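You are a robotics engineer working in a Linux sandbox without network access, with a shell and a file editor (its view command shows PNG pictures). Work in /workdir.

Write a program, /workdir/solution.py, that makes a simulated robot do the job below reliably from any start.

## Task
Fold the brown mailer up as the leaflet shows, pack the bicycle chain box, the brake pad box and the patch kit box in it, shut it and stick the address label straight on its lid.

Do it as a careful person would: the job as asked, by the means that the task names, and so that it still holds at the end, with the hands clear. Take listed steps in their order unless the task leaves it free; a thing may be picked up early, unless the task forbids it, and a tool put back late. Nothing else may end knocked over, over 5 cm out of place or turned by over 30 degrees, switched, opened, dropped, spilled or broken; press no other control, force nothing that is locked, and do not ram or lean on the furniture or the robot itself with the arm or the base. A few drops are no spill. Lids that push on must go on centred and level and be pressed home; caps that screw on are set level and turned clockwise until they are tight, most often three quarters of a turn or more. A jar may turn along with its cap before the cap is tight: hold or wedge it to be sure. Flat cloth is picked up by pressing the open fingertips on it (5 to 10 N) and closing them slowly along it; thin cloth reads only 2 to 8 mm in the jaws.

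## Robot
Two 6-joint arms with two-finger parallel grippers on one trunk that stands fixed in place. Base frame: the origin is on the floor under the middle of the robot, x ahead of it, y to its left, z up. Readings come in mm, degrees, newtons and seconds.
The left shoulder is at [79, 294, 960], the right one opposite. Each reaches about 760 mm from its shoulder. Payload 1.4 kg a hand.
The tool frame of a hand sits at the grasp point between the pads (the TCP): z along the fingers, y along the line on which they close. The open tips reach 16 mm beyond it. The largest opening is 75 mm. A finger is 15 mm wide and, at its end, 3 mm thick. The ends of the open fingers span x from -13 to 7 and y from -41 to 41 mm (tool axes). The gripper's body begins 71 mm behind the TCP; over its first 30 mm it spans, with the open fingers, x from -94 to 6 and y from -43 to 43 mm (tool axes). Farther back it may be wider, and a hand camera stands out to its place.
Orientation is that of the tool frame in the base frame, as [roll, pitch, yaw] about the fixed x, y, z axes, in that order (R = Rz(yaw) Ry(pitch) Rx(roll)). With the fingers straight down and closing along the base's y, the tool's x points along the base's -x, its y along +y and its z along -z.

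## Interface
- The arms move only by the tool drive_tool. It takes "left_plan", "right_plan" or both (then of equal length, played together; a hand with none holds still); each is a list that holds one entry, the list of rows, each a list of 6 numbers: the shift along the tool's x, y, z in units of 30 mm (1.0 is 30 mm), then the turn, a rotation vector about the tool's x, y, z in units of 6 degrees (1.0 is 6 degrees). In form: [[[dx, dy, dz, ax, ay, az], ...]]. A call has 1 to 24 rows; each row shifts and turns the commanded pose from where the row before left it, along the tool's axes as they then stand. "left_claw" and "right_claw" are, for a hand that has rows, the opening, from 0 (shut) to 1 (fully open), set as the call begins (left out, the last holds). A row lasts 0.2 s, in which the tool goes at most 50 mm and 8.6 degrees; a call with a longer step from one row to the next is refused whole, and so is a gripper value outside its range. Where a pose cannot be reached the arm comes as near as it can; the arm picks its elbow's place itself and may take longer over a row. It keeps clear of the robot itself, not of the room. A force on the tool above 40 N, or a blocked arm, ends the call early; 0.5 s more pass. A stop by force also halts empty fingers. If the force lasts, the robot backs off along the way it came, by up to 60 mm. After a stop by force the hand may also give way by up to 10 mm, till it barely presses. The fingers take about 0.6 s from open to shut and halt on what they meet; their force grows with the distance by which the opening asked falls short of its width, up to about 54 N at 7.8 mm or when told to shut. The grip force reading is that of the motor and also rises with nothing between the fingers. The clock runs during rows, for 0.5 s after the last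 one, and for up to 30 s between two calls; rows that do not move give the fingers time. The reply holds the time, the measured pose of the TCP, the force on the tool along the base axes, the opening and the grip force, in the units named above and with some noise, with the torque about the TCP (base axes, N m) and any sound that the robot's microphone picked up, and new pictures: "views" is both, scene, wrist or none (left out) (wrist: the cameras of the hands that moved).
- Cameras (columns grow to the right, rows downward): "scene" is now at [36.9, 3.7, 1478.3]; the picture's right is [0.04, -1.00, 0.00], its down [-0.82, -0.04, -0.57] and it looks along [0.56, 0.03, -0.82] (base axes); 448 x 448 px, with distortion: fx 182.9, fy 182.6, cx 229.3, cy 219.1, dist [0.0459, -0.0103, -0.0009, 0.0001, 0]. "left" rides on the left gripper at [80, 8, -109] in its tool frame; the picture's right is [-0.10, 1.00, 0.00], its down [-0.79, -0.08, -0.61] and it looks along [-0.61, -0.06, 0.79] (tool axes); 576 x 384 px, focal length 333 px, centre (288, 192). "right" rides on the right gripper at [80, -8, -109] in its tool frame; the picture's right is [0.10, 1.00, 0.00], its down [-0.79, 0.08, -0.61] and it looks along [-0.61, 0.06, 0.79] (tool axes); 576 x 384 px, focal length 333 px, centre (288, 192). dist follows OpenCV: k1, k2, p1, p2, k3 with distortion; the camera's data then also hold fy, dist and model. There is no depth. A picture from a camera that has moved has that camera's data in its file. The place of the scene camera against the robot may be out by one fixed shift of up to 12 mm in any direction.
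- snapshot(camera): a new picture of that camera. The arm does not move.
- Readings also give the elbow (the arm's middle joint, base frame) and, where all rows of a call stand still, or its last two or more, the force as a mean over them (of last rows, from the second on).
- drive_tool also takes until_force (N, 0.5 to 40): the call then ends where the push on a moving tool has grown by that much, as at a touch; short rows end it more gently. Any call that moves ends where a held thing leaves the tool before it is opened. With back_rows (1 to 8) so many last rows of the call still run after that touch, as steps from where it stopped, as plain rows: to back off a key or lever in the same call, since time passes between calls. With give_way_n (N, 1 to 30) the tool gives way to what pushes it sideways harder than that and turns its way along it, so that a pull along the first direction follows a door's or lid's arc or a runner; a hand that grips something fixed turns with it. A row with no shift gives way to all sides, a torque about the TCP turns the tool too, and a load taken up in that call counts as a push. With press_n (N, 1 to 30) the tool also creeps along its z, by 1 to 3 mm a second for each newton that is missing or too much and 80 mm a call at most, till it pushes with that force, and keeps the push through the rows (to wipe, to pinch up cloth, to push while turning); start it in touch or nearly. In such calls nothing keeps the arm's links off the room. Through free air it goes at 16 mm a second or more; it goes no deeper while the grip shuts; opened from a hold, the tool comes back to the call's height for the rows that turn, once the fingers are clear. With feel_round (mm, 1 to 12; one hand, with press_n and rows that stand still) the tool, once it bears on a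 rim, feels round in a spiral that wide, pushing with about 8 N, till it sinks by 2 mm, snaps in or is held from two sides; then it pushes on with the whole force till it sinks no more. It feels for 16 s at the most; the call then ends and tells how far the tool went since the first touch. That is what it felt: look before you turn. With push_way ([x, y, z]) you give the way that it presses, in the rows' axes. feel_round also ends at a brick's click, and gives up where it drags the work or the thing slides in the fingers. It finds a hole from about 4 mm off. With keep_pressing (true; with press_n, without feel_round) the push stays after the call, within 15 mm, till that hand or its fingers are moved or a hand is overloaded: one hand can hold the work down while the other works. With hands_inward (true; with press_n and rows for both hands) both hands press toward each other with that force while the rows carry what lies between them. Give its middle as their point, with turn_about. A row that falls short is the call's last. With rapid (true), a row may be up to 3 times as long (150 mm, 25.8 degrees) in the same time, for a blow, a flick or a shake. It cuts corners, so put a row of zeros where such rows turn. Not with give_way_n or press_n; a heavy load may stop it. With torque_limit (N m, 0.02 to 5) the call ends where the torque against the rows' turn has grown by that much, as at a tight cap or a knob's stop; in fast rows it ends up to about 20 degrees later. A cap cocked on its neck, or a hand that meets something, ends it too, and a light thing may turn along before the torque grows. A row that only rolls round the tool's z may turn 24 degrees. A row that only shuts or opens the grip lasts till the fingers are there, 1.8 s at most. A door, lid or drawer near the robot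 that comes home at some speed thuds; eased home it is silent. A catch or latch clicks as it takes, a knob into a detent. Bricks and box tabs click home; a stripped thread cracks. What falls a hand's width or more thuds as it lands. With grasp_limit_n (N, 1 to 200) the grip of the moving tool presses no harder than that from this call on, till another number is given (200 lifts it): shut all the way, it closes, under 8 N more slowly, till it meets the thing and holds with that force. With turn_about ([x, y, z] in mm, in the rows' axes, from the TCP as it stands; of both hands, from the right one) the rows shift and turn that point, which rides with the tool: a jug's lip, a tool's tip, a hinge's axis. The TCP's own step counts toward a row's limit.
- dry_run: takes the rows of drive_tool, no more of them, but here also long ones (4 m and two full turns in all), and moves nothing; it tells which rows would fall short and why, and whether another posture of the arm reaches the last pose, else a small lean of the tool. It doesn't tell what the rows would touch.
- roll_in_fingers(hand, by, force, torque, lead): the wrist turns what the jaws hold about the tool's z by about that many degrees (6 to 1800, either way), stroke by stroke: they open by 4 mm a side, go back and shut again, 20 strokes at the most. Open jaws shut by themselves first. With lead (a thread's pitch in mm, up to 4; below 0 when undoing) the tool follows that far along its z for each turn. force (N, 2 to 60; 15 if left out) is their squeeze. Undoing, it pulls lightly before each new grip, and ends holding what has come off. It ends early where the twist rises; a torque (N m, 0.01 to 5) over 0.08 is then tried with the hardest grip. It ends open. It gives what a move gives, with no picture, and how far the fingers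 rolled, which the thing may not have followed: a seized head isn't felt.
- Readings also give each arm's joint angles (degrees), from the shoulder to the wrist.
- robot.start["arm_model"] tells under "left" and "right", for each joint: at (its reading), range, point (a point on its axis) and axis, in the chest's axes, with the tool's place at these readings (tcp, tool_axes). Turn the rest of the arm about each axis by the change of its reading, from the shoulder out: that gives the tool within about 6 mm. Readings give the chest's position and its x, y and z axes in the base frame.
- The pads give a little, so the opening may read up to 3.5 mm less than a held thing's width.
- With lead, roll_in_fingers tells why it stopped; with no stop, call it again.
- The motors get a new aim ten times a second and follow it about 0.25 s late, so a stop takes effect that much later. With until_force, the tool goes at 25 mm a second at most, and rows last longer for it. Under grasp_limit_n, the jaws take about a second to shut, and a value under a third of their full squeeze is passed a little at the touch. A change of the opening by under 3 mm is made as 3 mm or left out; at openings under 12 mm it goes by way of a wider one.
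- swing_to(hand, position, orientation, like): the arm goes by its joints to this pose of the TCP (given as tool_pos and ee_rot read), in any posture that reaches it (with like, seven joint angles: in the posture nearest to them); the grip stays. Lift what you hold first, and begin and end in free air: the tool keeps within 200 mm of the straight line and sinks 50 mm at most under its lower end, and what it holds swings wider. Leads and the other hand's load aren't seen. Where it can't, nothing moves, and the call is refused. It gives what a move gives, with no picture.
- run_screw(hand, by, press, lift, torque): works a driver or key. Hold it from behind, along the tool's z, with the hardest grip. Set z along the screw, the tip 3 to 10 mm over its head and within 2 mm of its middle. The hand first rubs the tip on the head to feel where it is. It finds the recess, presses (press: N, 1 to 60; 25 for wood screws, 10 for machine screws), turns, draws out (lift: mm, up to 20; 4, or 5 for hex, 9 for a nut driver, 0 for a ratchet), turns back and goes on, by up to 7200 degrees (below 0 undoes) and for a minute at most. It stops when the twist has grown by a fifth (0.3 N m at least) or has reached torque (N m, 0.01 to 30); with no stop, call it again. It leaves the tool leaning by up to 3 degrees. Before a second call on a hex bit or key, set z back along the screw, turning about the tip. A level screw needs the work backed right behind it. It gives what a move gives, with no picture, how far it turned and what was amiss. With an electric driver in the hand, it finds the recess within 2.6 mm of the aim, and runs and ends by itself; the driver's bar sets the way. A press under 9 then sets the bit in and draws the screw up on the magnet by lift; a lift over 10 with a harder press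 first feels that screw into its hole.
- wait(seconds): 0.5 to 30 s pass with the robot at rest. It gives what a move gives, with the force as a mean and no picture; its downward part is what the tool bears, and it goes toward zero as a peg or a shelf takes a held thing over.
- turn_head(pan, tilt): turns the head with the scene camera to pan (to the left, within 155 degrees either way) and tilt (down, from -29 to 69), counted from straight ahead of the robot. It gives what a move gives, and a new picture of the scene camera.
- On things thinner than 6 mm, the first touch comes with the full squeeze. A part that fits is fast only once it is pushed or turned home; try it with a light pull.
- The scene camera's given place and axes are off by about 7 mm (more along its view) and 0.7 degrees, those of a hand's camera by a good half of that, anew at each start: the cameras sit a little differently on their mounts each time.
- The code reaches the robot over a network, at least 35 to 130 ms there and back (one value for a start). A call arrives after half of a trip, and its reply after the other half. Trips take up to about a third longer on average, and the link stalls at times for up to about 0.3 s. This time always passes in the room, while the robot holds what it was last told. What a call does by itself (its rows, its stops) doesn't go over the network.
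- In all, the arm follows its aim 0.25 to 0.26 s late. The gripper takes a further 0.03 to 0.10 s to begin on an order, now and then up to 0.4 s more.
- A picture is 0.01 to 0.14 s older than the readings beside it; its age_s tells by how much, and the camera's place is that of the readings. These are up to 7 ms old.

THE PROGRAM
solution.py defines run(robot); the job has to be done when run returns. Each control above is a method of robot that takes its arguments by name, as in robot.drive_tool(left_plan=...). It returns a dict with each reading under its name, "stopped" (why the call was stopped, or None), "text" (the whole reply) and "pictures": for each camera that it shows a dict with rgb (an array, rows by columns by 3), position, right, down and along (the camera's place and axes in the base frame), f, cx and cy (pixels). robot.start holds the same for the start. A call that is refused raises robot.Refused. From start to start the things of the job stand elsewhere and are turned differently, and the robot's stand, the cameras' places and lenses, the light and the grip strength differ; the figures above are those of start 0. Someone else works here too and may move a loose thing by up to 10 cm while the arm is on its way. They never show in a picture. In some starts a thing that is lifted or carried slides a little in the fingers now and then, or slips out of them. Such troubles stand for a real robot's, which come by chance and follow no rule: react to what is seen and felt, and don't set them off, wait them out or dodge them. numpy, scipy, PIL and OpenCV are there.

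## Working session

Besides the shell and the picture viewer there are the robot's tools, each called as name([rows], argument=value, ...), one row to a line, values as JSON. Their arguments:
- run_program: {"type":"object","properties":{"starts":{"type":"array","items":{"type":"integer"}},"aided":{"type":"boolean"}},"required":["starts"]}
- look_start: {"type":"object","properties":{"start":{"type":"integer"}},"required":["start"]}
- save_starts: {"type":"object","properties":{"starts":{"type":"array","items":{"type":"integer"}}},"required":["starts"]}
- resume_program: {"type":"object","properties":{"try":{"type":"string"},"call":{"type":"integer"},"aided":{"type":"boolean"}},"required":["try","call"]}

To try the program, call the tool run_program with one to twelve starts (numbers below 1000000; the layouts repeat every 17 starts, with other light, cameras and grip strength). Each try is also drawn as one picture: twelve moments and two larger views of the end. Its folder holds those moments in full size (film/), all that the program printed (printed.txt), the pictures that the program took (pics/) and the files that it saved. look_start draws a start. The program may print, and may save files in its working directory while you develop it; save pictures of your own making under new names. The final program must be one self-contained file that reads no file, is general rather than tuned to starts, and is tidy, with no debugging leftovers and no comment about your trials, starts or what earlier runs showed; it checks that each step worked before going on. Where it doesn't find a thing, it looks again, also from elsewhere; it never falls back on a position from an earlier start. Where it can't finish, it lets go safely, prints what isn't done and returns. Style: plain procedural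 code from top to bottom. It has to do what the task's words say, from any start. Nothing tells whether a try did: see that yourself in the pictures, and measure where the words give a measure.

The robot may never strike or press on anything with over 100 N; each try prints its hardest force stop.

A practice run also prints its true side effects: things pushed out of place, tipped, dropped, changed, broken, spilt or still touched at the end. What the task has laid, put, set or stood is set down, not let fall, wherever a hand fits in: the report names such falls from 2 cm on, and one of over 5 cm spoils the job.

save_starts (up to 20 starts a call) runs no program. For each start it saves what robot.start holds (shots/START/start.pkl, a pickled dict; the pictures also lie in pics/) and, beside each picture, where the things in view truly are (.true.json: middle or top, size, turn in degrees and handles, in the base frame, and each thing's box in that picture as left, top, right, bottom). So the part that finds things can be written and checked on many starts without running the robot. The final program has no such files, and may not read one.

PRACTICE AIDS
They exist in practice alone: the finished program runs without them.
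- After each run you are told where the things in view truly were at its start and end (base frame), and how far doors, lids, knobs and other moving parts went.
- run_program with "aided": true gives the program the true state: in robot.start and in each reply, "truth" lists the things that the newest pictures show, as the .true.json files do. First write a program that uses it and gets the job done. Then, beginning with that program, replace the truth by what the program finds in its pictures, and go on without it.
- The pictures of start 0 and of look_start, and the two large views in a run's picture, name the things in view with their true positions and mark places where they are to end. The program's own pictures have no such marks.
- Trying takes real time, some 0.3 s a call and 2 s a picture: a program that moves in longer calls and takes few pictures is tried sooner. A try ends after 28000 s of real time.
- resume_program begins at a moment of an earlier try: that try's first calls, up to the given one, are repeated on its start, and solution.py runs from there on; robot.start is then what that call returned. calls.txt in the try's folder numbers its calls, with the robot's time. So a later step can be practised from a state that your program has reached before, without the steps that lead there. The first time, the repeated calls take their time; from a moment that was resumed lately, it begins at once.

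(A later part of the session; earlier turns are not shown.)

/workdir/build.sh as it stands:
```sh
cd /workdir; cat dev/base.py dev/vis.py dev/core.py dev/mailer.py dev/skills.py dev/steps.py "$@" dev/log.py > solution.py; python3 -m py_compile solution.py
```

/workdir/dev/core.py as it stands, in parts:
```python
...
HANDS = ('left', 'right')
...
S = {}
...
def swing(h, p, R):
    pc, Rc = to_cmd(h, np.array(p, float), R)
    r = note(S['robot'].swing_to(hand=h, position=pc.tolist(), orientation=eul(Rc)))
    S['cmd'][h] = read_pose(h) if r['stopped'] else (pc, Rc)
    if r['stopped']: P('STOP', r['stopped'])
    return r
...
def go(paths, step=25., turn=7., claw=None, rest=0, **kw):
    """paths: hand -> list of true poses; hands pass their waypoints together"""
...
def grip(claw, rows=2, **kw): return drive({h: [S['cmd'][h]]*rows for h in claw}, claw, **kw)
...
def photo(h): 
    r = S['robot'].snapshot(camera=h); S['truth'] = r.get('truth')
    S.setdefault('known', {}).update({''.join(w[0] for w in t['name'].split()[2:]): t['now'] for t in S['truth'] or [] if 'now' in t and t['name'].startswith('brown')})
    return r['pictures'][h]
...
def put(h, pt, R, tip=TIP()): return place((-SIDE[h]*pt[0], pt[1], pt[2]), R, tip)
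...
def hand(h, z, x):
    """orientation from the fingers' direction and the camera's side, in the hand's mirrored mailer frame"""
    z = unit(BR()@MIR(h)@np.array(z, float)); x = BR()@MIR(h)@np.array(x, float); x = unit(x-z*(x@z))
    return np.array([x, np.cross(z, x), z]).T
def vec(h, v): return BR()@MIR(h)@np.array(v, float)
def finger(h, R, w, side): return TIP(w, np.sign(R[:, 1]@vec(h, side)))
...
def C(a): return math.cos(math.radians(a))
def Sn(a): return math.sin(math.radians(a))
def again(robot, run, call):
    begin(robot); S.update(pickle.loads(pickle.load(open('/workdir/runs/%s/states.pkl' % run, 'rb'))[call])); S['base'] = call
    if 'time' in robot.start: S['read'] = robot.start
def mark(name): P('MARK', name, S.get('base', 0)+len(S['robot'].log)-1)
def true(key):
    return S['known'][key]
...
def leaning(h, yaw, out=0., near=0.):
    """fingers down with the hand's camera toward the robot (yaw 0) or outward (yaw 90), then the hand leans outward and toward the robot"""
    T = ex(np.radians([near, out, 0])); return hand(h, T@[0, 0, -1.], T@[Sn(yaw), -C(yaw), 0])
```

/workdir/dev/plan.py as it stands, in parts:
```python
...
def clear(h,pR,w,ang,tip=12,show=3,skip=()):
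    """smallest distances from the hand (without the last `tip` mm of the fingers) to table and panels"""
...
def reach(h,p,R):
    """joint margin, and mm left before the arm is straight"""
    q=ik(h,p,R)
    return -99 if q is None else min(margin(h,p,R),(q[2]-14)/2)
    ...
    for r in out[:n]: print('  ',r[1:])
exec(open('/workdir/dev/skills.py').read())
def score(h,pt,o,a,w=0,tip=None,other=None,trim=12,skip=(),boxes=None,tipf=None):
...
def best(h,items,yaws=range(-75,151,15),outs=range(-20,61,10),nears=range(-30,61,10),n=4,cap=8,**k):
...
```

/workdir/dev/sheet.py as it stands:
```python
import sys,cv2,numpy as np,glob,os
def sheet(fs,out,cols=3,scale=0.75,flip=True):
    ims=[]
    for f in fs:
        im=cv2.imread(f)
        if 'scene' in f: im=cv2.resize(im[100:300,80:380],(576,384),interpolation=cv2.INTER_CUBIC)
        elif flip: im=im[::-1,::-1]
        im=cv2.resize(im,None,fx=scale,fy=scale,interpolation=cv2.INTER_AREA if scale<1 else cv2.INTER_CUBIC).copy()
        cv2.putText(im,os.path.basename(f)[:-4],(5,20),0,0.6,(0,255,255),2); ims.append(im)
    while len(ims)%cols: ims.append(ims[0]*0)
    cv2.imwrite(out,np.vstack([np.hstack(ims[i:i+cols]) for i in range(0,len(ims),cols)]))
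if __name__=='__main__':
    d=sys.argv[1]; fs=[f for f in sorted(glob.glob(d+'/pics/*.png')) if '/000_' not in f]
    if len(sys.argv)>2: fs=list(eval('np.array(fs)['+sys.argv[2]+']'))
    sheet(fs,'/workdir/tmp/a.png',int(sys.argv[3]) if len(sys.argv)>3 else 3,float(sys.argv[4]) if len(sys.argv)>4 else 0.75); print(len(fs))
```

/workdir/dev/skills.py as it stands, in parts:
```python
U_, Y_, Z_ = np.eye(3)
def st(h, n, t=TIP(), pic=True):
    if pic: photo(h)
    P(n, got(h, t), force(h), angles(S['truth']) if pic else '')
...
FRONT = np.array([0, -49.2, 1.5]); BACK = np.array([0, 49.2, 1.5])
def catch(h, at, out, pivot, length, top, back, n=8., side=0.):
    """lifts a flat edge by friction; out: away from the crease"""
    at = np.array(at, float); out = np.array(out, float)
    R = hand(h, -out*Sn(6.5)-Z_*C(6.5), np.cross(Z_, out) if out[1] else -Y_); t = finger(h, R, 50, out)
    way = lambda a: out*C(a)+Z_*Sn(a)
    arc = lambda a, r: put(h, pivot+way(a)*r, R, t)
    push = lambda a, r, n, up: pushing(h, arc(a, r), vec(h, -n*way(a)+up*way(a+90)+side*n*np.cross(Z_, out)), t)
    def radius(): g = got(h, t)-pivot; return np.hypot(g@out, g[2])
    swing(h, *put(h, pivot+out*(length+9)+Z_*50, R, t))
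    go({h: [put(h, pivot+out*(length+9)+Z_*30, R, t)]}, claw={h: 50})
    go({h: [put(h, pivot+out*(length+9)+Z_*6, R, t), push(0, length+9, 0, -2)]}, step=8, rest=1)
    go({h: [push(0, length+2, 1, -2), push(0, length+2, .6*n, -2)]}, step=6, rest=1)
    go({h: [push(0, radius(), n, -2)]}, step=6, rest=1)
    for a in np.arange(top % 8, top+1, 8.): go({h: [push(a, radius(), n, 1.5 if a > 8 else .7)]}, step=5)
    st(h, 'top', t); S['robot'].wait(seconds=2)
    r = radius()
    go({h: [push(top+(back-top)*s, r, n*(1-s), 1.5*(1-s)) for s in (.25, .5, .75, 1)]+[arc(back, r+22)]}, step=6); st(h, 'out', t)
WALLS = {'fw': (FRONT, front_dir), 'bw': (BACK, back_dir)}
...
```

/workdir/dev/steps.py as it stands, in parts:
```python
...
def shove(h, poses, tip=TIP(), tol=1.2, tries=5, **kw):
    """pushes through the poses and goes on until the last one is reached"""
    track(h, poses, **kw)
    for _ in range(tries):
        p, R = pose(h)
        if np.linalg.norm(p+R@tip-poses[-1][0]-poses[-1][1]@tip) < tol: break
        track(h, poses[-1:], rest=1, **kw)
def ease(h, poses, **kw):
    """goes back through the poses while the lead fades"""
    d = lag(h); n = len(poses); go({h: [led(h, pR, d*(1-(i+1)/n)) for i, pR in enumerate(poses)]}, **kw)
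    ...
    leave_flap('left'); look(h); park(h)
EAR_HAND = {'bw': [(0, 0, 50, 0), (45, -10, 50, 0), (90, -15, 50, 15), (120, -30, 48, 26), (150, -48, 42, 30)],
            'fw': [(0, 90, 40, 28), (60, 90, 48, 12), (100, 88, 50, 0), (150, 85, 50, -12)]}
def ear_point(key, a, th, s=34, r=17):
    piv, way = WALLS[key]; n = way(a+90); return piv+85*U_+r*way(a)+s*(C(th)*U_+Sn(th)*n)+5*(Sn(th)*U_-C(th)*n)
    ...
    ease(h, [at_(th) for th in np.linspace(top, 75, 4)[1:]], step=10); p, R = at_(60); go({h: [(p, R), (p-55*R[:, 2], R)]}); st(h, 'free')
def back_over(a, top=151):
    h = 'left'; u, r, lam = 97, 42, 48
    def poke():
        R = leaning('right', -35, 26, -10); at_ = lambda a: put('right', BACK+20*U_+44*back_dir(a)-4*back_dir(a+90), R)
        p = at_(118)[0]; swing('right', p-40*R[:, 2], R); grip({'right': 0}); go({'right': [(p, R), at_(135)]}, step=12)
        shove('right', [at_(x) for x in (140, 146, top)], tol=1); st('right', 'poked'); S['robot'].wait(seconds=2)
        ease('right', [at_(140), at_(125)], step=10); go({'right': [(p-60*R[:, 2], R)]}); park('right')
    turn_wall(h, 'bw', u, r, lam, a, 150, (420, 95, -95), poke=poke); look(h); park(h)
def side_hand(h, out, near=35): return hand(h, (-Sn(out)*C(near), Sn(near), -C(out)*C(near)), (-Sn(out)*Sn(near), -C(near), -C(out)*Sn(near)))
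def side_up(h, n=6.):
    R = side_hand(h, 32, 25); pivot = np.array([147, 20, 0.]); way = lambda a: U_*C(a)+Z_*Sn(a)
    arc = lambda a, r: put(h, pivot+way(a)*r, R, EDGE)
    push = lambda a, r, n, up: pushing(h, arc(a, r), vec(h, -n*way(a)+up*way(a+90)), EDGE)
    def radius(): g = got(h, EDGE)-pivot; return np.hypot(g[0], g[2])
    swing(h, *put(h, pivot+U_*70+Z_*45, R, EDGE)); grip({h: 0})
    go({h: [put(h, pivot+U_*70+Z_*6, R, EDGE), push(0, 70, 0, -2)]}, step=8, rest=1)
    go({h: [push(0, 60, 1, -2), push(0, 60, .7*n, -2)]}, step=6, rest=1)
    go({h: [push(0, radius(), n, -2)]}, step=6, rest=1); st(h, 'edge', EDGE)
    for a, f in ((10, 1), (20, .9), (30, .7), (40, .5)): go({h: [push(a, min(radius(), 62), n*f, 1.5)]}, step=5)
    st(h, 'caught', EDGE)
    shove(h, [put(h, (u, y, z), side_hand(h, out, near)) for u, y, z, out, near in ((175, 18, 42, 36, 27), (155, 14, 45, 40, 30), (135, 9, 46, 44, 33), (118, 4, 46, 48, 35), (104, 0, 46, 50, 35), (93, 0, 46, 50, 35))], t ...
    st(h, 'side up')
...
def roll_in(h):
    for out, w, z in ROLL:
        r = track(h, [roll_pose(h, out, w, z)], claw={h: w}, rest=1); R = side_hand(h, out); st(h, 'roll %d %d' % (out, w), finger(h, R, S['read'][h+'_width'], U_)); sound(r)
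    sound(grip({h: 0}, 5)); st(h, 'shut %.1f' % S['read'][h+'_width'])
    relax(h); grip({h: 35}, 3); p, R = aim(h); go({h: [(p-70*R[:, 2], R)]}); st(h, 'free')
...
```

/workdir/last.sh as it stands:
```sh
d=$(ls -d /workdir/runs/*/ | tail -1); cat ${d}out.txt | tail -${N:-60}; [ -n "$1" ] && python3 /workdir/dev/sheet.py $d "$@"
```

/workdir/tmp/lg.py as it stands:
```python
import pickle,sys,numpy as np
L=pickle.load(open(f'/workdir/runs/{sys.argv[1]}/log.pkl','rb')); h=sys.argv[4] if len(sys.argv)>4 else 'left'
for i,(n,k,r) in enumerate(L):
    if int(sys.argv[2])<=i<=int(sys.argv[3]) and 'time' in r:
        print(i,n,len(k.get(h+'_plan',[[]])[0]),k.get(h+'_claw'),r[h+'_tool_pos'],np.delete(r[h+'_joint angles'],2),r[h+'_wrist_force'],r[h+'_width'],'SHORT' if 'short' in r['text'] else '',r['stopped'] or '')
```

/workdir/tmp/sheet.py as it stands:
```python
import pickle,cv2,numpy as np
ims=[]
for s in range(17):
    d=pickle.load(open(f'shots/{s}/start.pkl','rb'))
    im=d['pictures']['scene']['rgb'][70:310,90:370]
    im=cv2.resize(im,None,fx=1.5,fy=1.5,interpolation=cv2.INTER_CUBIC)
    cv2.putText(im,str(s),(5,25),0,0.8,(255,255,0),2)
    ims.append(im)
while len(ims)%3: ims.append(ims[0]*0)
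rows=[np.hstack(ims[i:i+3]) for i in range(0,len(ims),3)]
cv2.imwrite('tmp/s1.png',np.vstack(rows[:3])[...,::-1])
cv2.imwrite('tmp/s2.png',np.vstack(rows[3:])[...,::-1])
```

resume_program(try="035_start12", call=179, aided=true)

```text
start 12: the program ran to its end; ended at 295 s after 65 calls; force stops 0; side effects: spares mailer left side is still touched; picture: runs/036_start12/film.png
truly, at the start (base frame, mm): brown mailer middle [404.0, 88.0, 751.0], turned -74.0 degrees; bicycle chain box middle [394.0, 456.0, 760.0], turned -21.0 degrees; brown mailer inside top [408.0, 89.0, 753.0], turned -74.0 degrees; brake pad box middle [646.0, 288.0, 759.0], turned -110.0 degrees; patch kit box middle [405.0, -228.0, 760.0], turned 27.0 degrees; address label middle [615.0, -127.0, 826.0], turned -114.0 degrees; brown mailer left wall top middle [363.0, 229.0, 751.0], turned to -0.0 degrees (shut 90.0, open 0.0); brown mailer left inner wall middle [355.0, 258.0, 751.0], turned to -0.0 degrees (shut 90.0, open 0.0); brown mailer left outer wall middle [372.0, 199.0, 751.0], turned to -0.0 degrees (shut 90.0, open 0.0); brown mailer left front ear middle [302.0, 169.0, 751.0], turned to -0.0 degrees (shut 90.0, open 0.0); brown mailer right front ear middle [361.0, -35.0, 751.0], turned to -0.0 degrees (shut 90.0, open 0.0); brown mailer left back ear middle [447.0, 211.0, 751.0], turned to 0.0 degrees (shut 90.0, open 0.0); brown mailer front wall middle [331.0, 67.0, 751.0], turned to 0.0 degrees (shut 90.0, open 0.0); brown mailer right outer wall middle [436.0, -24.0, 751.0], turned to -0.0 degrees (shut 90.0, open 0.0); brown mailer right wall top middle [445.0, -53.0, 751.0], turned to -0.0 degrees (shut 90.0, open 0.0); brown mailer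 right inner wall middle [453.0, -82.0, 751.0], turned to -0.0 degrees (shut 90.0, open 0.0)
truly, at the end (base frame, mm): brown mailer middle [425.0, 95.0, 752.0], turned -89.0 degrees; bicycle chain box middle [394.0, 456.0, 760.0], turned -21.0 degrees; brown mailer inside top [429.0, 95.0, 753.0], turned -89.0 degrees; brake pad box middle [646.0, 288.0, 759.0], turned -110.0 degrees; patch kit box middle [405.0, -228.0, 760.0], turned 27.0 degrees; address label middle [615.0, -127.0, 826.0], turned -114.0 degrees; brown mailer left outer wall middle [423.0, 211.0, 751.0], turned to -0.0 degrees (shut 90.0, open 0.0); brown mailer left wall top middle [423.0, 241.0, 752.0], turned to 1.1 degrees (shut 90.0, open 0.0); brown mailer left back ear middle [480.0, 201.0, 776.0], turned to -0.6 degrees (shut 90.0, open 0.0); brown mailer left inner wall middle [422.0, 271.0, 753.0], turned to 0.9 degrees (shut 90.0, open 0.0); brown mailer right front ear middle [389.0, -2.0, 781.0], turned to 58.6 degrees (shut 90.0, open 0.0); brown mailer left front ear middle [368.0, 200.0, 777.0], turned to -1.2 degrees (shut 90.0, open 0.0); brown mailer right back ear middle [463.0, 5.0, 783.0], turned to 76.2 degrees (shut 90.0, open 0.0); brown mailer right outer wall middle [426.0, -21.0, 752.0], turned to -0.0 degrees (shut 90.0, open 0.0); brown mailer front wall middle [370.0, 94.0, 778.0], turned to 77.5 degrees (shut 90.0, open 0.0); brown mailer right wall top middle [427.0, -52.0, 752.0], turned to 0.1 degrees (shut 90.0, open 0.0)
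truly, parts that move: brown mailer left wall top turns from 90 (shut) to 0 (open) degrees: -0 at the start, -0 to 1.6 on the way, 1.1 at the end; brown mailer left inner wall turns from 90 (shut) to 0 (open) degrees: -0 at the start, -0 to 1 on the way, 0.9 at the end; brown mailer left outer wall turns from 90 (shut) to 0 (open) degrees: -0 at the start, -0 to 6 on the way, -0 at the end; brown mailer left front ear turns from 90 (shut) to 0 (open) degrees: -0 at the start, -12 to 0.7 on the way, -1.2 at the end; brown mailer right front ear turns from 90 (shut) to 0 (open) degrees: -0 at the start, -12 to 130.1 on the way, 58.6 at the end; brown mailer left back ear turns from 90 (shut) to 0 (open) degrees: 0 at the start, -7.8 to 0.6 on the way, -0.6 at the end; brown mailer front wall turns from 90 (shut) to 0 (open) degrees: 0 at the start, 0 to 142.2 on the way, 77.5 at the end; brown mailer right outer wall turns from 90 (shut) to 0 (open) degrees: -0 at the start, -0 to -0 on the way, -0 at the end
```

```bash
cd /workdir; sh last.sh ':' 4 0.6 | sed -E 's/ (l[a-z]*)=-?[012]\b//g'
```

```text
top [ 62.4 -24.6  21.4] [-1.  -0.4 -0.3] fw=78 rbe=76 rfe=130 B[425  95 752] -89 t0
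free [146.2 -34.2  56.3] [ 0.8 -2.1  0.2] rbe=76 rfe=74 B[425  95 752] -89 t0
box [432.8  92.6 -89.2] rbe=76 rfe=74 B[425  95 752] -89 t0
MARK ears 197
edge [202.5  13.1  -2. ] [-6.9  0.4 -4. ] rbe=76 B[425  95 752] -89 t0
caught [150.2  16.7  22.8] [-0.8  0.5  1.5] rbe=76 rfe=74 B[425  95 752] -89 t0
side up [92.9  0.6 45.3] [-0.3 -0.9  0.4] rbe=76 rfe=74 B[425  95 752] -89 t0
MARK sideup 217
roll 50 20 [92.9 -2.1 38.8] [-0.6  0.4  1.2] rbe=76 rfe=74 B[425  95 752] -89 t0
roll 50 40 [89.8  0.6 41.4] [ 0.5 -0.   0.5] rbe=76 rfe=74 B[425  95 752] -89 t0
roll 48 60 [91.8 -0.4 41. ] [0.2 0.1 3. ] rbe=76 rfe=74 B[425  95 752] -89 t0
roll 36 58 [90.3 -1.  40.3] [-0.4  0.4  0.6] fw=78 rbe=76 rfe=74 B[425  95 752] -89 t0
roll 24 55 [88.9  3.4 47.2] [ 1.7 -1.5  1.8] fw=78 rbe=76 rfe=74 B[425  95 752] -89 t0
roll 12 52 [92.5 -1.  38. ] [-1.2  0.2  0.7] fw=78 rbe=76 rfe=74 B[425  95 752] -89 t0
roll 4 46 [90.3  0.3 33.6] [-0.8  0.7  0. ] fw=78 rbe=76 rfe=73 B[425  95 752] -89 t0
roll 0 36 [91.2  0.2 25.4] [-4.2  2.8 -1.2] fw=78 rbe=76 rfe=68 B[425  95 752] -89 t0
roll 0 24 [89.  -1.2 20. ] [ 1.1 -0.8  0.3] fw=78 rbe=76 rfe=63 B[425  95 751] -89 t0
roll 0 12 [91.6 -0.  15.9] [ 2.2 -0.9  0.8] fw=78 rbe=76 rfe=55 B[425  95 752] -89 t0
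shut 0.0 [85.1 -1.8 15.8] [-0.5  0.   0. ] rbe=76 rfe=59 B[425  95 752] -89 t0
free [ 84.7 -40.8  71.5] [ 0.5 -1.1  1.4] fw=78 rbe=76 rfe=59 B[425  95 752] -89 t0
MARK rolled 244
21
```

```bash
cd /workdir; cat dev/e5.py dev/e6.py; for r in runs/00[5-9]* runs/010*; do echo $r; head -c 1500 $r/out.txt; done; python3 tmp/lg.py 036_start12 19 30 right
```

```text
def main(robot):
    restore(robot,'/workdir/tmp/cal2.pkl')
    Rr=HR('right',20,15,25); hp=put('right',(60,-10,CARD),Rr)
    swing('right',*put('right',(60,-10,60),Rr)); go({'right':[put('right',(60,-10,8),Rr),hp,pushing('right',hp,[0,0,-14])]},claw={'right':0},step=8,rest=2)
    P('right',got('right'),S['read']['right_mean force'],truth(cam='right'))
    h='left'; t=TIP(75,-1)+[4,0,0]
    def st(n): P(n,got(h,t),S['read']['left_wrist_force'],truth(cam='left'))
    R=HR(h,90,15,-25); X=60
    P('gap',gap(put(h,(X,-110,0),R,t),aim('right')),gap(put(h,(X,-30,40),R,t),aim('right')),margin(h,*put(h,(X,-110,0),R,t)))
    swing(h,*put(h,(X,-110,50),R,t))
    go({h:[put(h,(X,-109,30),R,t),put(h,(X,-109,-5),R,t)]},claw={h:75},step=12); st('down')
    go({h:[put(h,(X,-85,-5),R,t)]},step=6); st('in')
    def arc(a,r): return put(h,(X,-49.2-r*np.cos(np.radians(a)),r*np.sin(np.radians(a))),R,t)
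    go({h:[arc(a,38) for a in (10,20,30,40)]},step=4); st('40')
    go({h:[arc(10,45)]},step=6); st('back')
    go({h:[arc(a,42) for a in (40,60)]},step=6); st('60')
    go({h:[arc(25,45)]},step=6); st('back')
    go({h:[arc(a,42) for a in (50,70,90)]},step=6); st('90')
    go({h:[arc(a,45) for a in (40,)]},step=6); st('back')
    robot.wait(seconds=10); st('wait')
    go({h:[arc(a,45) for a in (70,90,120)]},step=6); st('120')
    go({h:[arc(a,45) for a in (90,50)]},step=6); st('back')
    robot.wait(seconds=10); st('wait')
    go({h:[arc(a,45) for a in (70,90,120)]},step=6); robot.wait(seconds=10); st('120 held')
    go({h:[arc(a,45) for a in (90,50)]},step=6); st('back')
    go({h:[put(h,(X,-100,90),R,t)]},step=12)
    keep('front')
def main(robot):
    restore(robot,'/workdir/tmp/cal2.pkl')
    Rr=HR('right',20,15,25); hp=put('right',(60,-10,3),Rr)
    swing('right',*put('right',(60,-10,60),Rr)); go({'right':[put('right',(60,-10,10),Rr),hp,pushing('right',hp,[0,0,-14])]},claw={'right':0},step=8,rest=2)
    h='left'; t=np.array([2,-39,14.5]); X=60
    def st(n): s=seen(h,t); P(n,got(h,t),s,np.array(S['read']['left_mean force']),angles(S['truth']))
    for i,(pitch,roll) in enumerate([(0,-10),(0,-25),(0,-45),(-12,-25),(15,-45)]):
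        R=HR(h,90,pitch,roll); P('--',pitch,roll,gap(put(h,(X,-100,0),R,t),aim('right')))
        if i==0: swing(h,*put(h,(X,-110,50),R,t))
        go({h:[put(h,(X,-110,30),R,t)]},claw={h:75}); d=put(h,(X,-108,0),R,t)
        go({h:[put(h,(X,-108,6),R,t),pushing(h,d,[0,0,-3],t)]},step=8,rest=2); st('down')
        e=put(h,(X,-105,0),R,t); fy=BR()@[0,1,0]
        go({h:[pushing(h,e,fy*10+[0,0,-2],t)]},step=6,rest=2); st('in')
        go({h:[pushing(h,put(h,(X,-105,6),R,t),fy*8+[0,0,1],t)]},step=3,rest=2); st('up')
        go({h:[put(h,(X,-112,12),R,t)]},step=6)
runs/005_start1
runs/005_start15
runs/005_start16
runs/006_start1
view left 162 0.12 True
view left 156 0.05 True
view left 168 0.36 True
view left 164 0.14 True
cal [-0.   0.4  0.4  0.   1.8 -0.4  0.4 -1.9 -1.6 -0.2  0.4  0.3] [ 0.  0. -0.  0. -0. -0. -0. -0.  0.  0. -0.  0.] [370.1  -6.1 -98. ] rms 0.73
view right 159 0.08 True
view right 125 0.09 True
view right 142 0.1 True
view right 141 0.12 True
cal [ 1.5  0.4  0.3  0.   1.7  0.1  0.4 -2.2 -1.5 -0.2  0.5  0.4] [-0.6  0.3  0.8  1.5  1.1 -0.1 -5.1  2.9  4.7 -0.1 -0.3 -0.3] [362.2 -14.9 -99. ] rms 0.89
CALLS 28
down 8 tip [ 0.9  0.  10.9] rot [-0.1 -0.2  0.1] [-1.96, 0.49, 0.79] dq [-0.1 -0.5  0.2 -0.   0.   0.2]
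down 3 tip [ 1.  -0.3  6.2] rot [-0.1 -0.2  0.1] [-1.82, 0.74, 0.58] dq [-0.1 -0.4 -0.1  0.2  0.   0.2]
down 0 tip [ 1.7 -0.2  4.1] rot [-0.1 -0.3  0.1] [0.09, -0.2, 0.71] dq [-0.1 -0.4 -0.2  0.2  0.   0.2]
down -3 tip [ 0.6 -0.1  0.2] rot [-0.1 -0.2  0.1] [-1.47, 0.62, 0.47] dq [-0.1 -0.5  0.1  0.1  0.   0.2]
down -6 tip [ 0.7  0.  -2.3] rot [-0.  -0.1  0.1] [-0.07, 0.24, 0.48] dq [ 0.  -0.4 -0.   0.3  0.   0.2]
down -10 tip [ 0.4  0.  -5. ] rot [-0.  -0.   0.1] [-0.34, 0.3, 2.6] dq [-0.1 -0.5 -0.2  0.6  0.   0.2]
down -15 tip [ 0.5  0.  -5.3] rot [-0.  -0.1  0.1] [2.8, -0.63, 3.86] dq [-0.1 -0.9 -0.4  1.2  0.   0.2]
down -20 tip [ 0.5  0.1 -5.6] rot [-0.  -0.1  0.1] [-1.7, 0.77, 6.01] dq [-0.1 -1.4 -0.5  1.8  0.   0.2]
down -30 tip [ 0.5  0.  -6.1] rot [-0.  -0.1  0.1] [-2.67, 0.69, 8.09] dq [-0.1 -2.4 -0.8  3.2  0.   0.2]
p15 8 tip [ 1.2 -0.3 12.1] rot [-0.1 -0.6 -0.2] [0.59runs/007_start1
right [17.6  0.   1.9] [-3.2, -6.6, 17.7]
down 55 [-217.1   22.4   -0.7] [-0.6, -0.1, 2.9] BOX[370.0, -9.0, 751.0] -98.0 t0 liw=0 bw=0 lwt=0 fw=0 row=0 low=0 rbe=0 rfe=0 lbe=0 rwt=0
in [-203.7   26.4   -0.2] [1.9, 11.8, 6.3] BOX[370.0, -9.0, 751.0] -98.0 t0 liw=0 lwt=0 bw=0 fw=0 row=0 low=0 rbe=0 lbe=0 rfe=0 rwt=0
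up8 [-203.6   25.5    1. ] [2.8, 8.3, 1.0] BOX[370.0, -9.0, 751.0] -98.0 t0 liw=0 lwt=0 bw=0 fw=0 row=0 low=0 rbe=0 lbe=0 rfe=0 rwt=0
up20 [-202.7   25.6    9.3] [1.0, 9.0, 0.2] BOX[370.0, -9.0, 751.0] -98.0 t0 liw=4 lwt=4 bw=0 fw=0 row=0 low=0 rbe=0 lbe=0 rfe=0 rwt=0
out [-231.6   20.6   28.4] [-2.7, -1.1, 0.5] BOX[370.0, -9.0, 751.0] -98.0 t0 bw=0 liw=1 fw=0 row=0 lwt=1 rbe=0 rfe=0 rwt=0 low=0 lbe=0
down 30 [-215.2   23.8   -1.2] [-1.0, 1.1, 5.8] BOX[370.0, -9.0, 751.0] -98.0 t0 liw=1 lwt=1 bw=0 fw=0 low=0 row=0 rbe=0 lbe=0 rfe=0 rwt=0
in [-202.8   26.3   -0.7] [2.3, 6.0, 5.5] BOX[370.0, -9.0, 751.0] -98.0 t0 liw=1 lwt=1 bw=0 low=0 fw=0 row=0 lbe=0 rbe=0 rfe=0 rwt=0
up8 [-203.1   26.1    0.6] [3.7, 5.7, 0.3] BOX[370.0, -9.0, 751.0] -98.0 t0 liw=1 lwt=1 bw=0 low=0 fw=0 row=0 lbe=0 rbe=0 rfe=0 rwt=0
up20 [-202.1   25.9   12.7] [2.4, 5.1, -0.4] BOX[370.0, -9.0, 751.0] -98.0 t0 liw=4 lwt=4 bw=0 fw=0 low=3 row=0 lbe=0 rbe=0 rfe=0 rwt=0
out [-232.    20.9   27.8] [1.2, -0.9, -1.1] BOX[370.0, -9.0, 751.0] -98.0 t0 liw=1 bw=0 fw=0 lwt=1 row=0 rbe=0 low=0 rfe=0 rwt=0 lbe=0
down 10 [-215.6   22.9   -0.5] [-1.5, 0.0, 4.8] BOX[370.0, -9.0, 751.0] -98.0 t0 liw=1 lwt=1 bw=0 lowruns/008_start1
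right [42.7 25.6  2.1] [-0.5, -5.3, 17.0]
runs/009_start2
view left 191 0.16 True
view left 167 0.05 True
view left 189 0.29 True
view left 162 0.19 True
cal [-0.   0.9 -0.1  2.6 -0.8 -0.4  3.3  2.8  1.1 -0.   0.2  0. ] [ 0. -0. -0.  0.  0.  0. -0. -0.  0.  0. -0. -0.] [453.  -21.7 -94.6] rms 0.71
view right 197 0.23 True
view right 153 0.1 True
view right 187 0.31 True
view right 166 0.29 True
cal [ 0.2  0.9 -0.1  2.6 -0.8 -0.3  3.3  2.8  1.1 -0.   0.2  0. ] [-0.1  1.1 -0.1  3.9  1.7 -0.7  1.9 -1.2 -0.4  0.6 -0.1  0.1] [452.  -23.  -94.8] rms 0.8
KEEP cal 28
right [35.2 25.5  3.5] [-4.4, -3.6, 9.9]
gap 134.37859571319817 91.26203740774311
in [  45.5 -110.3    4.8] [-17.4, 9.6, 25.6] BOX[473.0, -10.0, 751.0] -94.0 t0 fw=0 row=0 bw=0 rbe=0 lfe=0 rwt=0 rfe=0 riw=0 rlw=0 l=0
40 [ 44.4 -81.9  21.1] [-1.5, 0.2, -2.6] BOX[474.0, -10.0, 751.0] -94.0 t0 fw=0 row=0 lfe=0 bw=0 rbe=0 rwt=0 rfe=0 low=0 riw=0 rlw=0
60 [ 45.3 -70.4  30.1] [-0.2, -1.2, 0.6] BOX[474.0, -10.0, 751.0] -94.0 t0 fw=0 row=0 lfe=0 bw=0 rbe=0 rwt=0 rfe=0 low=0 riw=0 rlw=0
back [ 45.5 -94.3  19.2] [1.3, -0.5, -1.3] BOX[474.0, -9.0, 751.0] -94.0 t0 fw=0 row=0 lfe=0 bw=0 rbe=0 rwt=0 rfe=0 riw=0 low=0 rlw=0
90 [ 44.  -49.7  42.8] [-0.9, 0.5, -0.7] BOX[474.0, -9.0, 751.0] -94.0 t0 fw=0 row=0 bw=0 rbe=0 lfe=0 rwt=0 rfe=0 low=0 riw=0 lwt=0
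back [ 45.2 -83.6  26.5] [1.0, -0.6, -1.6] BOX[474.0, -9.0, 751.0] -94.0 t0 fw=0 row=0 lfe=0 bw=0 rbe=0 rwt=0 rfe=0 low=0 riw=0 rlw=0
wait [ 45.2 -83.6  26.5] [1.0, -0.6, -1.6] BOX[474.0, -9.0, 751.0] -94.0 t0 fw=0 row=0 lfe=0 bw=0 rbe=0 rwt=0runs/010_start2
right [ 60.5 -10.    1.4] [1.46, -1.05, 16.19] BOX[465.0, -18.0, 751.0] -94.0 t0 row=0 rfe=0 rwt=0 rbe=0 fw=0 bw=0 riw=0 rlw=0 l=0 low=0
gap 101.90979883425803 86.45304622350758 52.608632164931066
down [  58.5 -108.9    3.5] [-3.8, 0.3, 9.5] BOX[465.0, -18.0, 751.0] -94.0 t0 row=0 lfe=0 fw=0 rfe=0 rwt=0 rbe=0 low=0 bw=0 riw=0 lwt=0 liw=0
in [  59.7 -107.2    2.9] [-11.2, 4.0, 11.4] BOX[465.0, -18.0, 751.0] -94.0 t0 row=0 lfe=0 fw=0 rfe=0 rwt=0 rbe=0 low=0 bw=0 riw=0 lwt=0 liw=0
40 [ 63.3 -87.8  18.1] [-1.5, 1.0, -0.4] BOX[466.0, -18.0, 751.0] -95.0 t0 row=0 lfe=0 fw=0 rfe=0 rwt=0 low=0 rbe=0 bw=0 lwt=0 riw=0 liw=0
back [ 61.1 -93.4   8.8] [0.1, -0.8, 0.1] BOX[466.0, -18.0, 751.0] -95.0 t0 row=0 lfe=0 fw=0 rfe=0 rwt=0 low=0 rbe=0 bw=0 lwt=0 riw=0 liw=0
60 [ 60.7 -72.4  32.8] [-1.6, -0.4, -0.5] BOX[466.0, -18.0, 751.0] -95.0 t0 row=0 lfe=0 rfe=0 rwt=0 low=0 rbe=0 fw=0 bw=0 lwt=0 riw=0 liw=0
back [ 61.1 -90.9  17.3] [1.1, -0.7, -0.9] BOX[466.0, -18.0, 751.0] -95.0 t0 row=0 lfe=0 fw=0 rfe=0 rwt=0 low=0 rbe=0 bw=0 lwt=0 riw=0 liw=0
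90 [ 59.2 -50.8  43.1] [-3.3, 2.2, 0.4] BOX[466.0, -18.0, 751.0] -95.0 t0 row=0 rfe=0 rwt=0 low=0 rbe=0 fw=0 lfe=0 bw=0 riw=0 lwt=0 lbe=0
back [ 61.7 -83.3  26.5] [0.8, -1.6, -1.3] BOX[466.0, -18.0, 751.0] -95.0 t0 row=0 lfe=0 rfe=0 rwt=0 fw=0 low=0 rbe=0 bw=0 lwt=0 riw=0 liw=0
wait [ 61.7 -83.3  26.5] [0.8, -1.6, -1.3] BOX[466.0, -18.0, 751.0] -95.0 t0 row=0 lfe=0 rfe=0 rwt=0 fw=0 low=0 rbe=0 bw=0 lwt=0 riw=0 liw=0
120 [ 59.  -26.6  40.9] [-0.8, 0.3, 019 swing_to 0 None [447.0, -125.8, 816.9] [ 12.7  27.5 120.5  -3.2  65.9  24.9] [-2.8, -1.1, 0.8] 0.0  
20 drive_tool 2 0.0 [447.2, -127.0, 816.6] [ 12.5  27.6 120.5  -3.2  65.8  24.8] [-1.6, 0.3, 0.0] 0.0  
21 drive_tool 9 None [443.9, -129.8, 767.3] [ 12.5  35.5 121.9 -11.2  66.5  24.9] [-0.5, -0.6, 3.6] 0.0  
22 drive_tool 7 None [441.7, -114.3, 768.0] [ 14.3  36.1 121.4 -12.   66.1  26.6] [-1.1, -2.8, 1.6] 0.0  
23 drive_tool 4 None [441.8, -113.2, 768.3] [ 14.5  36.1 121.3 -11.8  66.3  27.2] [-0.3, -6.9, 4.0] 0.0  
25 drive_tool 6 None [443.3, -84.2, 794.1] [ 16.9  34.  120.3 -12.8  62.8  28.9] [0.0, 0.3, 1.3] 0.0  
26 drive_tool 4 None [442.7, -65.5, 797.4] [ 19.8  34.1 119.3 -13.1  64.8  31.2] [-1.6, -0.7, 0.7] 0.0  
27 drive_tool 1 None [443.3, -61.5, 794.8] [ 20.7  34.5 118.4 -12.   66.5  32. ] [-1.8, -0.7, -0.4] 0.0  
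28 drive_tool 1 None [443.3, -61.3, 793.1] [ 21.1  34.5 118.4 -11.8  67.7  32.4] [-0.5, -0.8, -1.5] 0.0  
30 drive_tool 2 None [438.1, -84.5, 805.3] [ 18.4  29.9 123.5 -13.2  67.7  33.1] [2.0, 0.2, -1.3] 0.0  head: cannot open 'runs/005_start1/out.txt' for reading: No such file or directory
head: cannot open 'runs/005_start15/out.txt' for reading: No such file or directory
head: cannot open 'runs/005_start16/out.txt' for reading: No such file or directory
```

```bash
cd /workdir; cat > tmp/p12.py <<'E'
exec(open('/workdir/dev/plan.py').read()); exec(open('/workdir/dev/steps.py').read())
BOXES=[np.array([428.,93,-91])]
key=sys.argv[1]; e='r'+key[0]+'e'; A=dict(fw=85,bw=83,rbe=76*(key=='fw'))
for th in (60,100,135):
    print(key,th); best('right',[(ear_point(key,A[key],th,34,14),dict(A,**{e:th}))],yaws=range(45,136,15) if key=='fw' else range(-60,31,15),outs=(30,40,50,60),nears=range(-40,21,10) if key=='fw' else range(-10,51,10),n=5,trim=20,cap=10)
E
(python3 tmp/p12.py fw > tmp/o1 & python3 tmp/p12.py bw > tmp/o2; wait); cat tmp/o1 tmp/o2 | sed 's/np.float64//g'
```

```text
fw 60
   ((135, 50, 20), ((10.6), 'rfe/f-'), 31, 99)
   ((135, 60, 0), ((12.1), 'rfe/f-'), 28, 99)
   ((135, 60, 10), ((14.2), 'rfe/f-'), 32, 99)
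   ((120, 60, 10), ((10.5), 'rfe/f-'), 40, 99)
   ((135, 60, 20), ((13.6), 'row/f+'), 26, 99)
fw 100
   ((135, 60, -10), ((9.1), 'rbe/f-'), 25, 99)
   ((135, 60, 0), ((7.4), 'rfe/f-'), 31, 99)
   ((120, 60, 0), ((7.4), 'table/cam'), 39, 99)
   ((45, 50, 20), ((6.7), 'rfe/f+'), 51, 99)
   ((120, 60, 10), ((6.2), 'rfe/f-'), 44, 99)
fw 135
   ((60, 50, 10), ((4.3), 'rfe/f+'), 51, 99)
   ((90, 50, -10), ((4.1), 'rfe/f+'), 41, 99)
   ((75, 50, 0), ((3.8), 'rfe/f+'), 46, 99)
   ((45, 50, 10), ((2.2), 'rlw/body'), 50, 99)
   ((135, 50, -20), ((1.8), 'rfe/f+'), 19, 99)
bw 60
   ((30, 60, 0), ((10.2), 'rlw/f+'), 33, 99)
   ((15, 60, 0), ((11.7), 'rbe/f+'), 33, 99)
   ((0, 60, 0), ((10.9), 'rbe/f+'), 32, 99)
   ((30, 60, -10), ((14.0), 'rbe/f+'), 28, 99)
   ((15, 60, 10), ((10.9), 'rbe/f+'), 38, 99)
bw 100
   ((-30, 50, 10), ((12.9), 'rbe/f+'), 46, 99)
   ((-15, 50, 20), ((12.3), 'rlw/body'), 50, 99)
   ((-30, 50, 20), ((13.2), 'rbe/f+'), 50, 99)
   ((-15, 40, 40), ((11.7), 'rbe/f+'), 43, 99)
   ((-30, 40, 40), ((11.1), 'rbe/f+'), 41, 99)
bw 135
   ((-30, 50, 30), ((10.8), 'rlw/body'), 46, 99)
   ((-30, 50, 40), ((10.6), 'row/body'), 30, 99)
   ((-45, 40, 30), ((9.4), 'rfe/body'), 35, 99)
   ((-30, 40, 40), ((8.6), 'rfe/body'), 43, 99)
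   ((-60, 40, 20), ((7.2), 'riw/f-'), 21, 99)
```

```bash
cd /workdir; python3 - <<'E'
s=open('dev/steps.py').read()
a=s.index('EAR_HAND'); b=s.index('def back_over')
s=s[:a]+'''EAR_HAND = {'bw': [(0, 0, 55, 0), (60, 0, 55, 0), (100, -20, 50, 15), (135, -32, 48, 30)],
            'fw': [(0, 0, 55, 10), (60, 0, 55, 10), (100, 0, 55, 5), (135, 0, 55, 0)]}
def nose(R, d):
    """the part of the shut fingertip that is foremost along d"""
    v = R.T@d; return np.array([7*np.tanh(3*v[0]), 3*np.tanh(3*v[1]), 16.])
def ear_lean(key, th): T = np.array(EAR_HAND[key]); return [np.interp(th, T[:, 0], T[:, i]) for i in (1, 2, 3)]
def ear_pose(h, key, a, th, s=35, r=15):
    piv, way = WALLS[key]; n = way(a+90); m = Sn(th)*U_-C(th)*n; R = leaning(h, *ear_lean(key, th))
    return put(h, piv+85*U_+r*way(a)+s*(C(th)*U_+Sn(th)*n)+1.5*m, R, nose(R, vec(h, -m)))
def ear(h, key, a, top=135):
    at_ = lambda th: ear_pose(h, key, a, th)
    p, R = at_(-45 if key == 'fw' else -22); swing(h, p-55*R[:, 2], R); grip({h: 0}); go({h: [(p, R)]}, step=12)
    go({h: [at_(th) for th in np.linspace(0, top-15, 8)]}, step=5); st(h, 'near'); shove(h, [at_(top)], tol=2); st(h, 'top'); S['robot'].wait(seconds=2)
    ease(h, [at_(th) for th in np.linspace(top, 75, 4)[1:]], step=10); p, R = at_(60); go({h: [(p, R), (p-55*R[:, 2], R)]}); st(h, 'free')
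'''+s[b:]
a=s.index('def side_up'); b=s.index("    shove(h, [put(h, (u, y, z), side_hand")
s=s[:a]+'''def side_up(h):
    catch(h, (204, 20), U_, np.array([147, 20, 0.]), 57, 52, 25, 6., R=side_hand(h, 6.5, 28))
    go({h: [put(h, (225, 18, 14), side_hand(h, 32, 27))]}, claw={h: 0}, rest=1); go({h: [put(h, (205, 18, 11), side_hand(h, 34, 27)), put(h, (188, 18, 13), side_hand(h, 34, 27))]}, step=10); st(h, 'under')
'''+s[b:].replace("((175, 18, 42, 36, 27)","((175, 18, 30, 36, 27)")
open('dev/steps.py','w').write(s)
s=open('dev/skills.py').read()
s=s.replace("n=8., side=0.):","n=8., side=0., R=None):")
s=s.replace("    R = hand(h, -out*Sn(6.5)-Z_*C(6.5), np.cross(Z_, out) if out[1] else -Y_); t = finger(h, R, 50, out)","    if R is None: R = hand(h, -out*Sn(6.5)-Z_*C(6.5), np.cross(Z_, out) if out[1] else -Y_); t = finger(h, R, 50, out)\n    else: t = finger(h, R, 50, out)+[5, 0, 0]")
open('dev/skills.py','w').write(s)
E
cat > tmp/p9.py <<'E'
exec(open('/workdir/dev/plan.py').read()); exec(open('/workdir/dev/steps.py').read())
S['box']=np.array([430.,93,-90]); A=dict(fw=85,bw=82)
for h in HANDS:
  for key,e in (('bw',h[0]+'be'),('fw',h[0]+'fe')):
    for th in (-45 if key=='fw' else -22,0,30,60,100,120,135):
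        a=dict(A,**{e:max(th,0)}); pR=ear_pose(h,key,A[key],th)
        if key=='fw': a[h[0]+'be']=76
        print(h,key,th,round(reach(h,*pR)),clear(h,pR,0,a,15))
  R=side_hand(h,6.5,28); t=finger(h,R,50,U_)+[5,0,0]
  for a in (0,52): pR=put(h,(147+57*C(a),20,57*Sn(a)),R,t); print(round(reach(h,*pR)),clear(h,pR,50,dict(A,**{h[0]+'wt':a/2,h[0]+'iw':a/2,h[0]+'fe':76,h[0]+'be':76}),8,4))
E
python3 tmp/p9.py
```

```text
left bw -22 21 lbe/f- 10 table/f+ 17 low/f+ 20
left bw 0 24 lbe/f- -1 low/f+ 15 lwt/f+ 17
left bw 30 28 lbe/f- 4 low/f+ 16 lwt/f+ 18
left bw 60 32 lbe/f- 8 low/f+ 17 llw/body 20
left bw 100 38 lbe/f- 8 llw/body 10 low/f+ 18
left bw 120 40 llw/body 9 lbe/f- 9 bw/f- 16
left bw 135 42 lbe/f- 7 llw/body 10 bw/f- 13
left fw -45 32 lfe/f- -0 table/f+ 17 low/f+ 22
left fw 0 32 lfe/f- 0 low/f+ 16 table/f+ 17
left fw 30 32 lfe/f- 2 low/f+ 14 lwt/f+ 16
left fw 60 32 lfe/f- 5 low/f+ 15 table/f+ 18
left fw 100 33 lbe/f- -1 llw/body 0 lfe/f- 9
left fw 120 33 lbe/f- -1 llw/f- 1 lfe/f- 8
left fw 135 33 lbe/f- -1 llw/f- -1 bw/f- 8
51 liw/f+ 4 table/f+ 6 lwt/f- 10 low/f- 11
54 llw/f- 3 liw/f+ 4 lbe/f- 32 lfe/f- 39
right bw -22 27 rbe/f+ 10 table/f- 17 row/f- 20
right bw 0 30 rbe/f+ -1 row/f- 15 rwt/f- 17
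right bw 30 34 rbe/f+ 4 row/f- 16 rwt/f- 18
right bw 60 36 rbe/f+ 8 row/f- 17 rlw/body 20
right bw 100 47 rbe/f+ 8 rlw/body 10 row/f- 18
right bw 120 50 rlw/body 9 rbe/f+ 9 bw/f+ 16
right bw 135 46 rbe/f+ 7 rlw/body 10 bw/f+ 13
right fw -45 43 rfe/f+ -0 table/f- 17 row/f- 22
right fw 0 43 rfe/f+ 0 row/f- 16 table/f- 17
right fw 30 42 rfe/f+ 2 row/f- 14 rwt/f- 16
right fw 60 43 rfe/f+ 5 row/f- 15 table/f- 18
right fw 100 41 rbe/f+ -1 rlw/body 0 rfe/f+ 9
right fw 120 40 rbe/f- -1 rlw/f+ 1 rfe/f+ 8
right fw 135 40 rbe/f- -1 rlw/f+ -1 bw/f+ 8
48 riw/f- 4 table/f- 6 rwt/f+ 10 row/f+ 11
45 rlw/f+ 3 riw/f- 4 rbe/f+ 32 rfe/f+ 39
```

```bash
cd /workdir; cat > tmp/p12.py <<'E'
exec(open('/workdir/dev/plan.py').read()); exec(open('/workdir/dev/steps.py').read())
S['box']=np.array([428.,93,-91]); h='right'
key='fw'; e='rfe'; A=dict(fw=85,bw=82,rbe=int(sys.argv[1]))
for th in (30,70,100,135):
    out=[]
    for o in itertools.product(range(15,151,15),(40,47,54,60),range(-30,31,10)):
        EAR_HAND[key]=[(0,*o),(200,*o)]; pR=ear_pose(h,key,85,th); m=reach(h,*pR)
        if m<8: continue
        c=clear(h,pR,0,dict(A,**{e:th}),15,None); ce=[x[0] for x in c if x[1]==e][0]; co=[x for x in c if x[1]!=e][0]
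        out.append((round(min(ce,co[0]/1.5),1),o,round(ce,1),round(co[0]),co[1]+'/'+co[2],round(m)))
    out.sort(reverse=True); print(th); [print('  ',x) for x in out[:5]]
E
(python3 tmp/p12.py 76 > tmp/o1 & python3 tmp/p12.py 0 > tmp/o2; wait); paste tmp/o1 tmp/o2 | sed 's/np.float64//g'
```

```text
30	30
   ((8.8), (150, 47, 30), (8.8), 14, 'row/f+', 17)	   ((8.8), (150, 47, 30), (8.8), 14, 'row/f+', 17)
   ((8.7), (135, 54, 30), (8.8), 13, 'row/f+', 16)	   ((8.7), (135, 54, 30), (8.8), 13, 'row/f+', 16)
   ((8.0), (135, 47, 30), (8.0), 15, 'row/f+', 27)	   ((8.0), (135, 47, 30), (8.0), 15, 'row/f+', 27)
   ((7.9), (150, 60, 20), (7.9), 12, 'row/f+', 18)	   ((7.9), (150, 60, 20), (7.9), 12, 'row/f+', 18)
   ((7.9), (150, 54, 30), (7.9), 13, 'row/f+', 11)	   ((7.9), (150, 54, 30), (7.9), 13, 'row/f+', 11)
70	70
   ((9.4), (150, 54, 0), (9.4), 15, 'row/f+', 11)	   ((9.4), (150, 54, 0), (9.4), 15, 'row/f+', 11)
   ((9.2), (150, 54, 30), (9.3), 14, 'fw/f-', 18)	   ((9.2), (150, 54, 30), (9.3), 14, 'fw/f-', 18)
   ((8.7), (150, 60, 0), (9.0), 13, 'row/f+', 13)	   ((8.7), (150, 60, 0), (9.0), 13, 'row/f+', 13)
   ((8.4), (150, 60, 10), (9.8), 13, 'row/f+', 18)	   ((8.4), (150, 60, 10), (9.8), 13, 'row/f+', 18)
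   ((8.0), (150, 54, 20), (8.0), 15, 'row/f+', 17)	   ((8.0), (150, 54, 20), (8.0), 15, 'row/f+', 17)
100	100
   ((5.8), (150, 60, 0), (6.2), 9, 'rbe/f-', 16)	   ((7.8), (15, 60, 20), (9.5), 12, 'rlw/f+', 45)
   ((5.7), (135, 60, 0), (6.0), 9, 'rbe/f-', 31)	   ((6.8), (150, 60, -10), (7.2), 10, 'row/f+', 9)
   ((5.7), (15, 54, 30), (7.6), 9, 'table/cam', 38)	   ((6.3), (30, 54, 20), (7.2), 9, 'rlw/f-', 51)
   ((5.2), (150, 60, 10), (5.6), 8, 'fw/f-', 19)	   ((6.2), (150, 60, 0), (6.2), 11, 'row/f+', 16)
   ((5.1), (150, 54, 0), (5.1), 9, 'rbe/f-', 13)	   ((6.0), (135, 60, 0), (6.0), 11, 'row/f+', 31)
135	135
   ((3.2), (75, 54, 0), (3.2), 8, 'table/cam', 44)	   ((3.8), (15, 60, 20), (3.8), 9, 'rlw/f-', 44)
   ((3.1), (60, 54, 10), (3.1), 8, 'fw/f+', 51)	   ((3.6), (135, 54, -20), (3.6), 6, 'table/cam', 19)
   ((2.5), (90, 54, -10), (3.4), 4, 'table/cam', 38)	   ((3.3), (105, 47, -20), (3.3), 9, 'rlw/m5', 35)
   ((1.9), (90, 47, -10), (1.9), 6, 'rbe/f-', 41)	   ((3.2), (75, 54, 0), (3.2), 8, 'table/cam', 44)
   ((1.8), (75, 47, -10), (3.4), 3, 'rlw/body', 39)	   ((3.1), (60, 54, 10), (3.1), 8, 'fw/f+', 51)
```

```bash
cd /workdir; python3 - <<'E'
s=open('dev/steps.py').read()
s=s.replace("'fw': [(0, 0, 55, 10), (60, 0, 55, 10), (100, 0, 55, 5), (135, 0, 55, 0)]}","'fw': [(0, 115, 48, 30), (60, 110, 52, 15), (100, 90, 53, 3), (135, 78, 52, -3)]}").replace("at_(-45 if key == 'fw' else -22)","at_(-24)")
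open('dev/steps.py','w').write(s)
E
cat > dev/e27.py <<'E'
def main(robot):
    again(robot,'036_start12',197)
    side_up('right'); photo('left'); mark('sideup')
    if true('row') > 50: roll_in('right'); photo('left'); mark('rolled')
E
sh build.sh dev/e27.py
```

```text
(no output)
```

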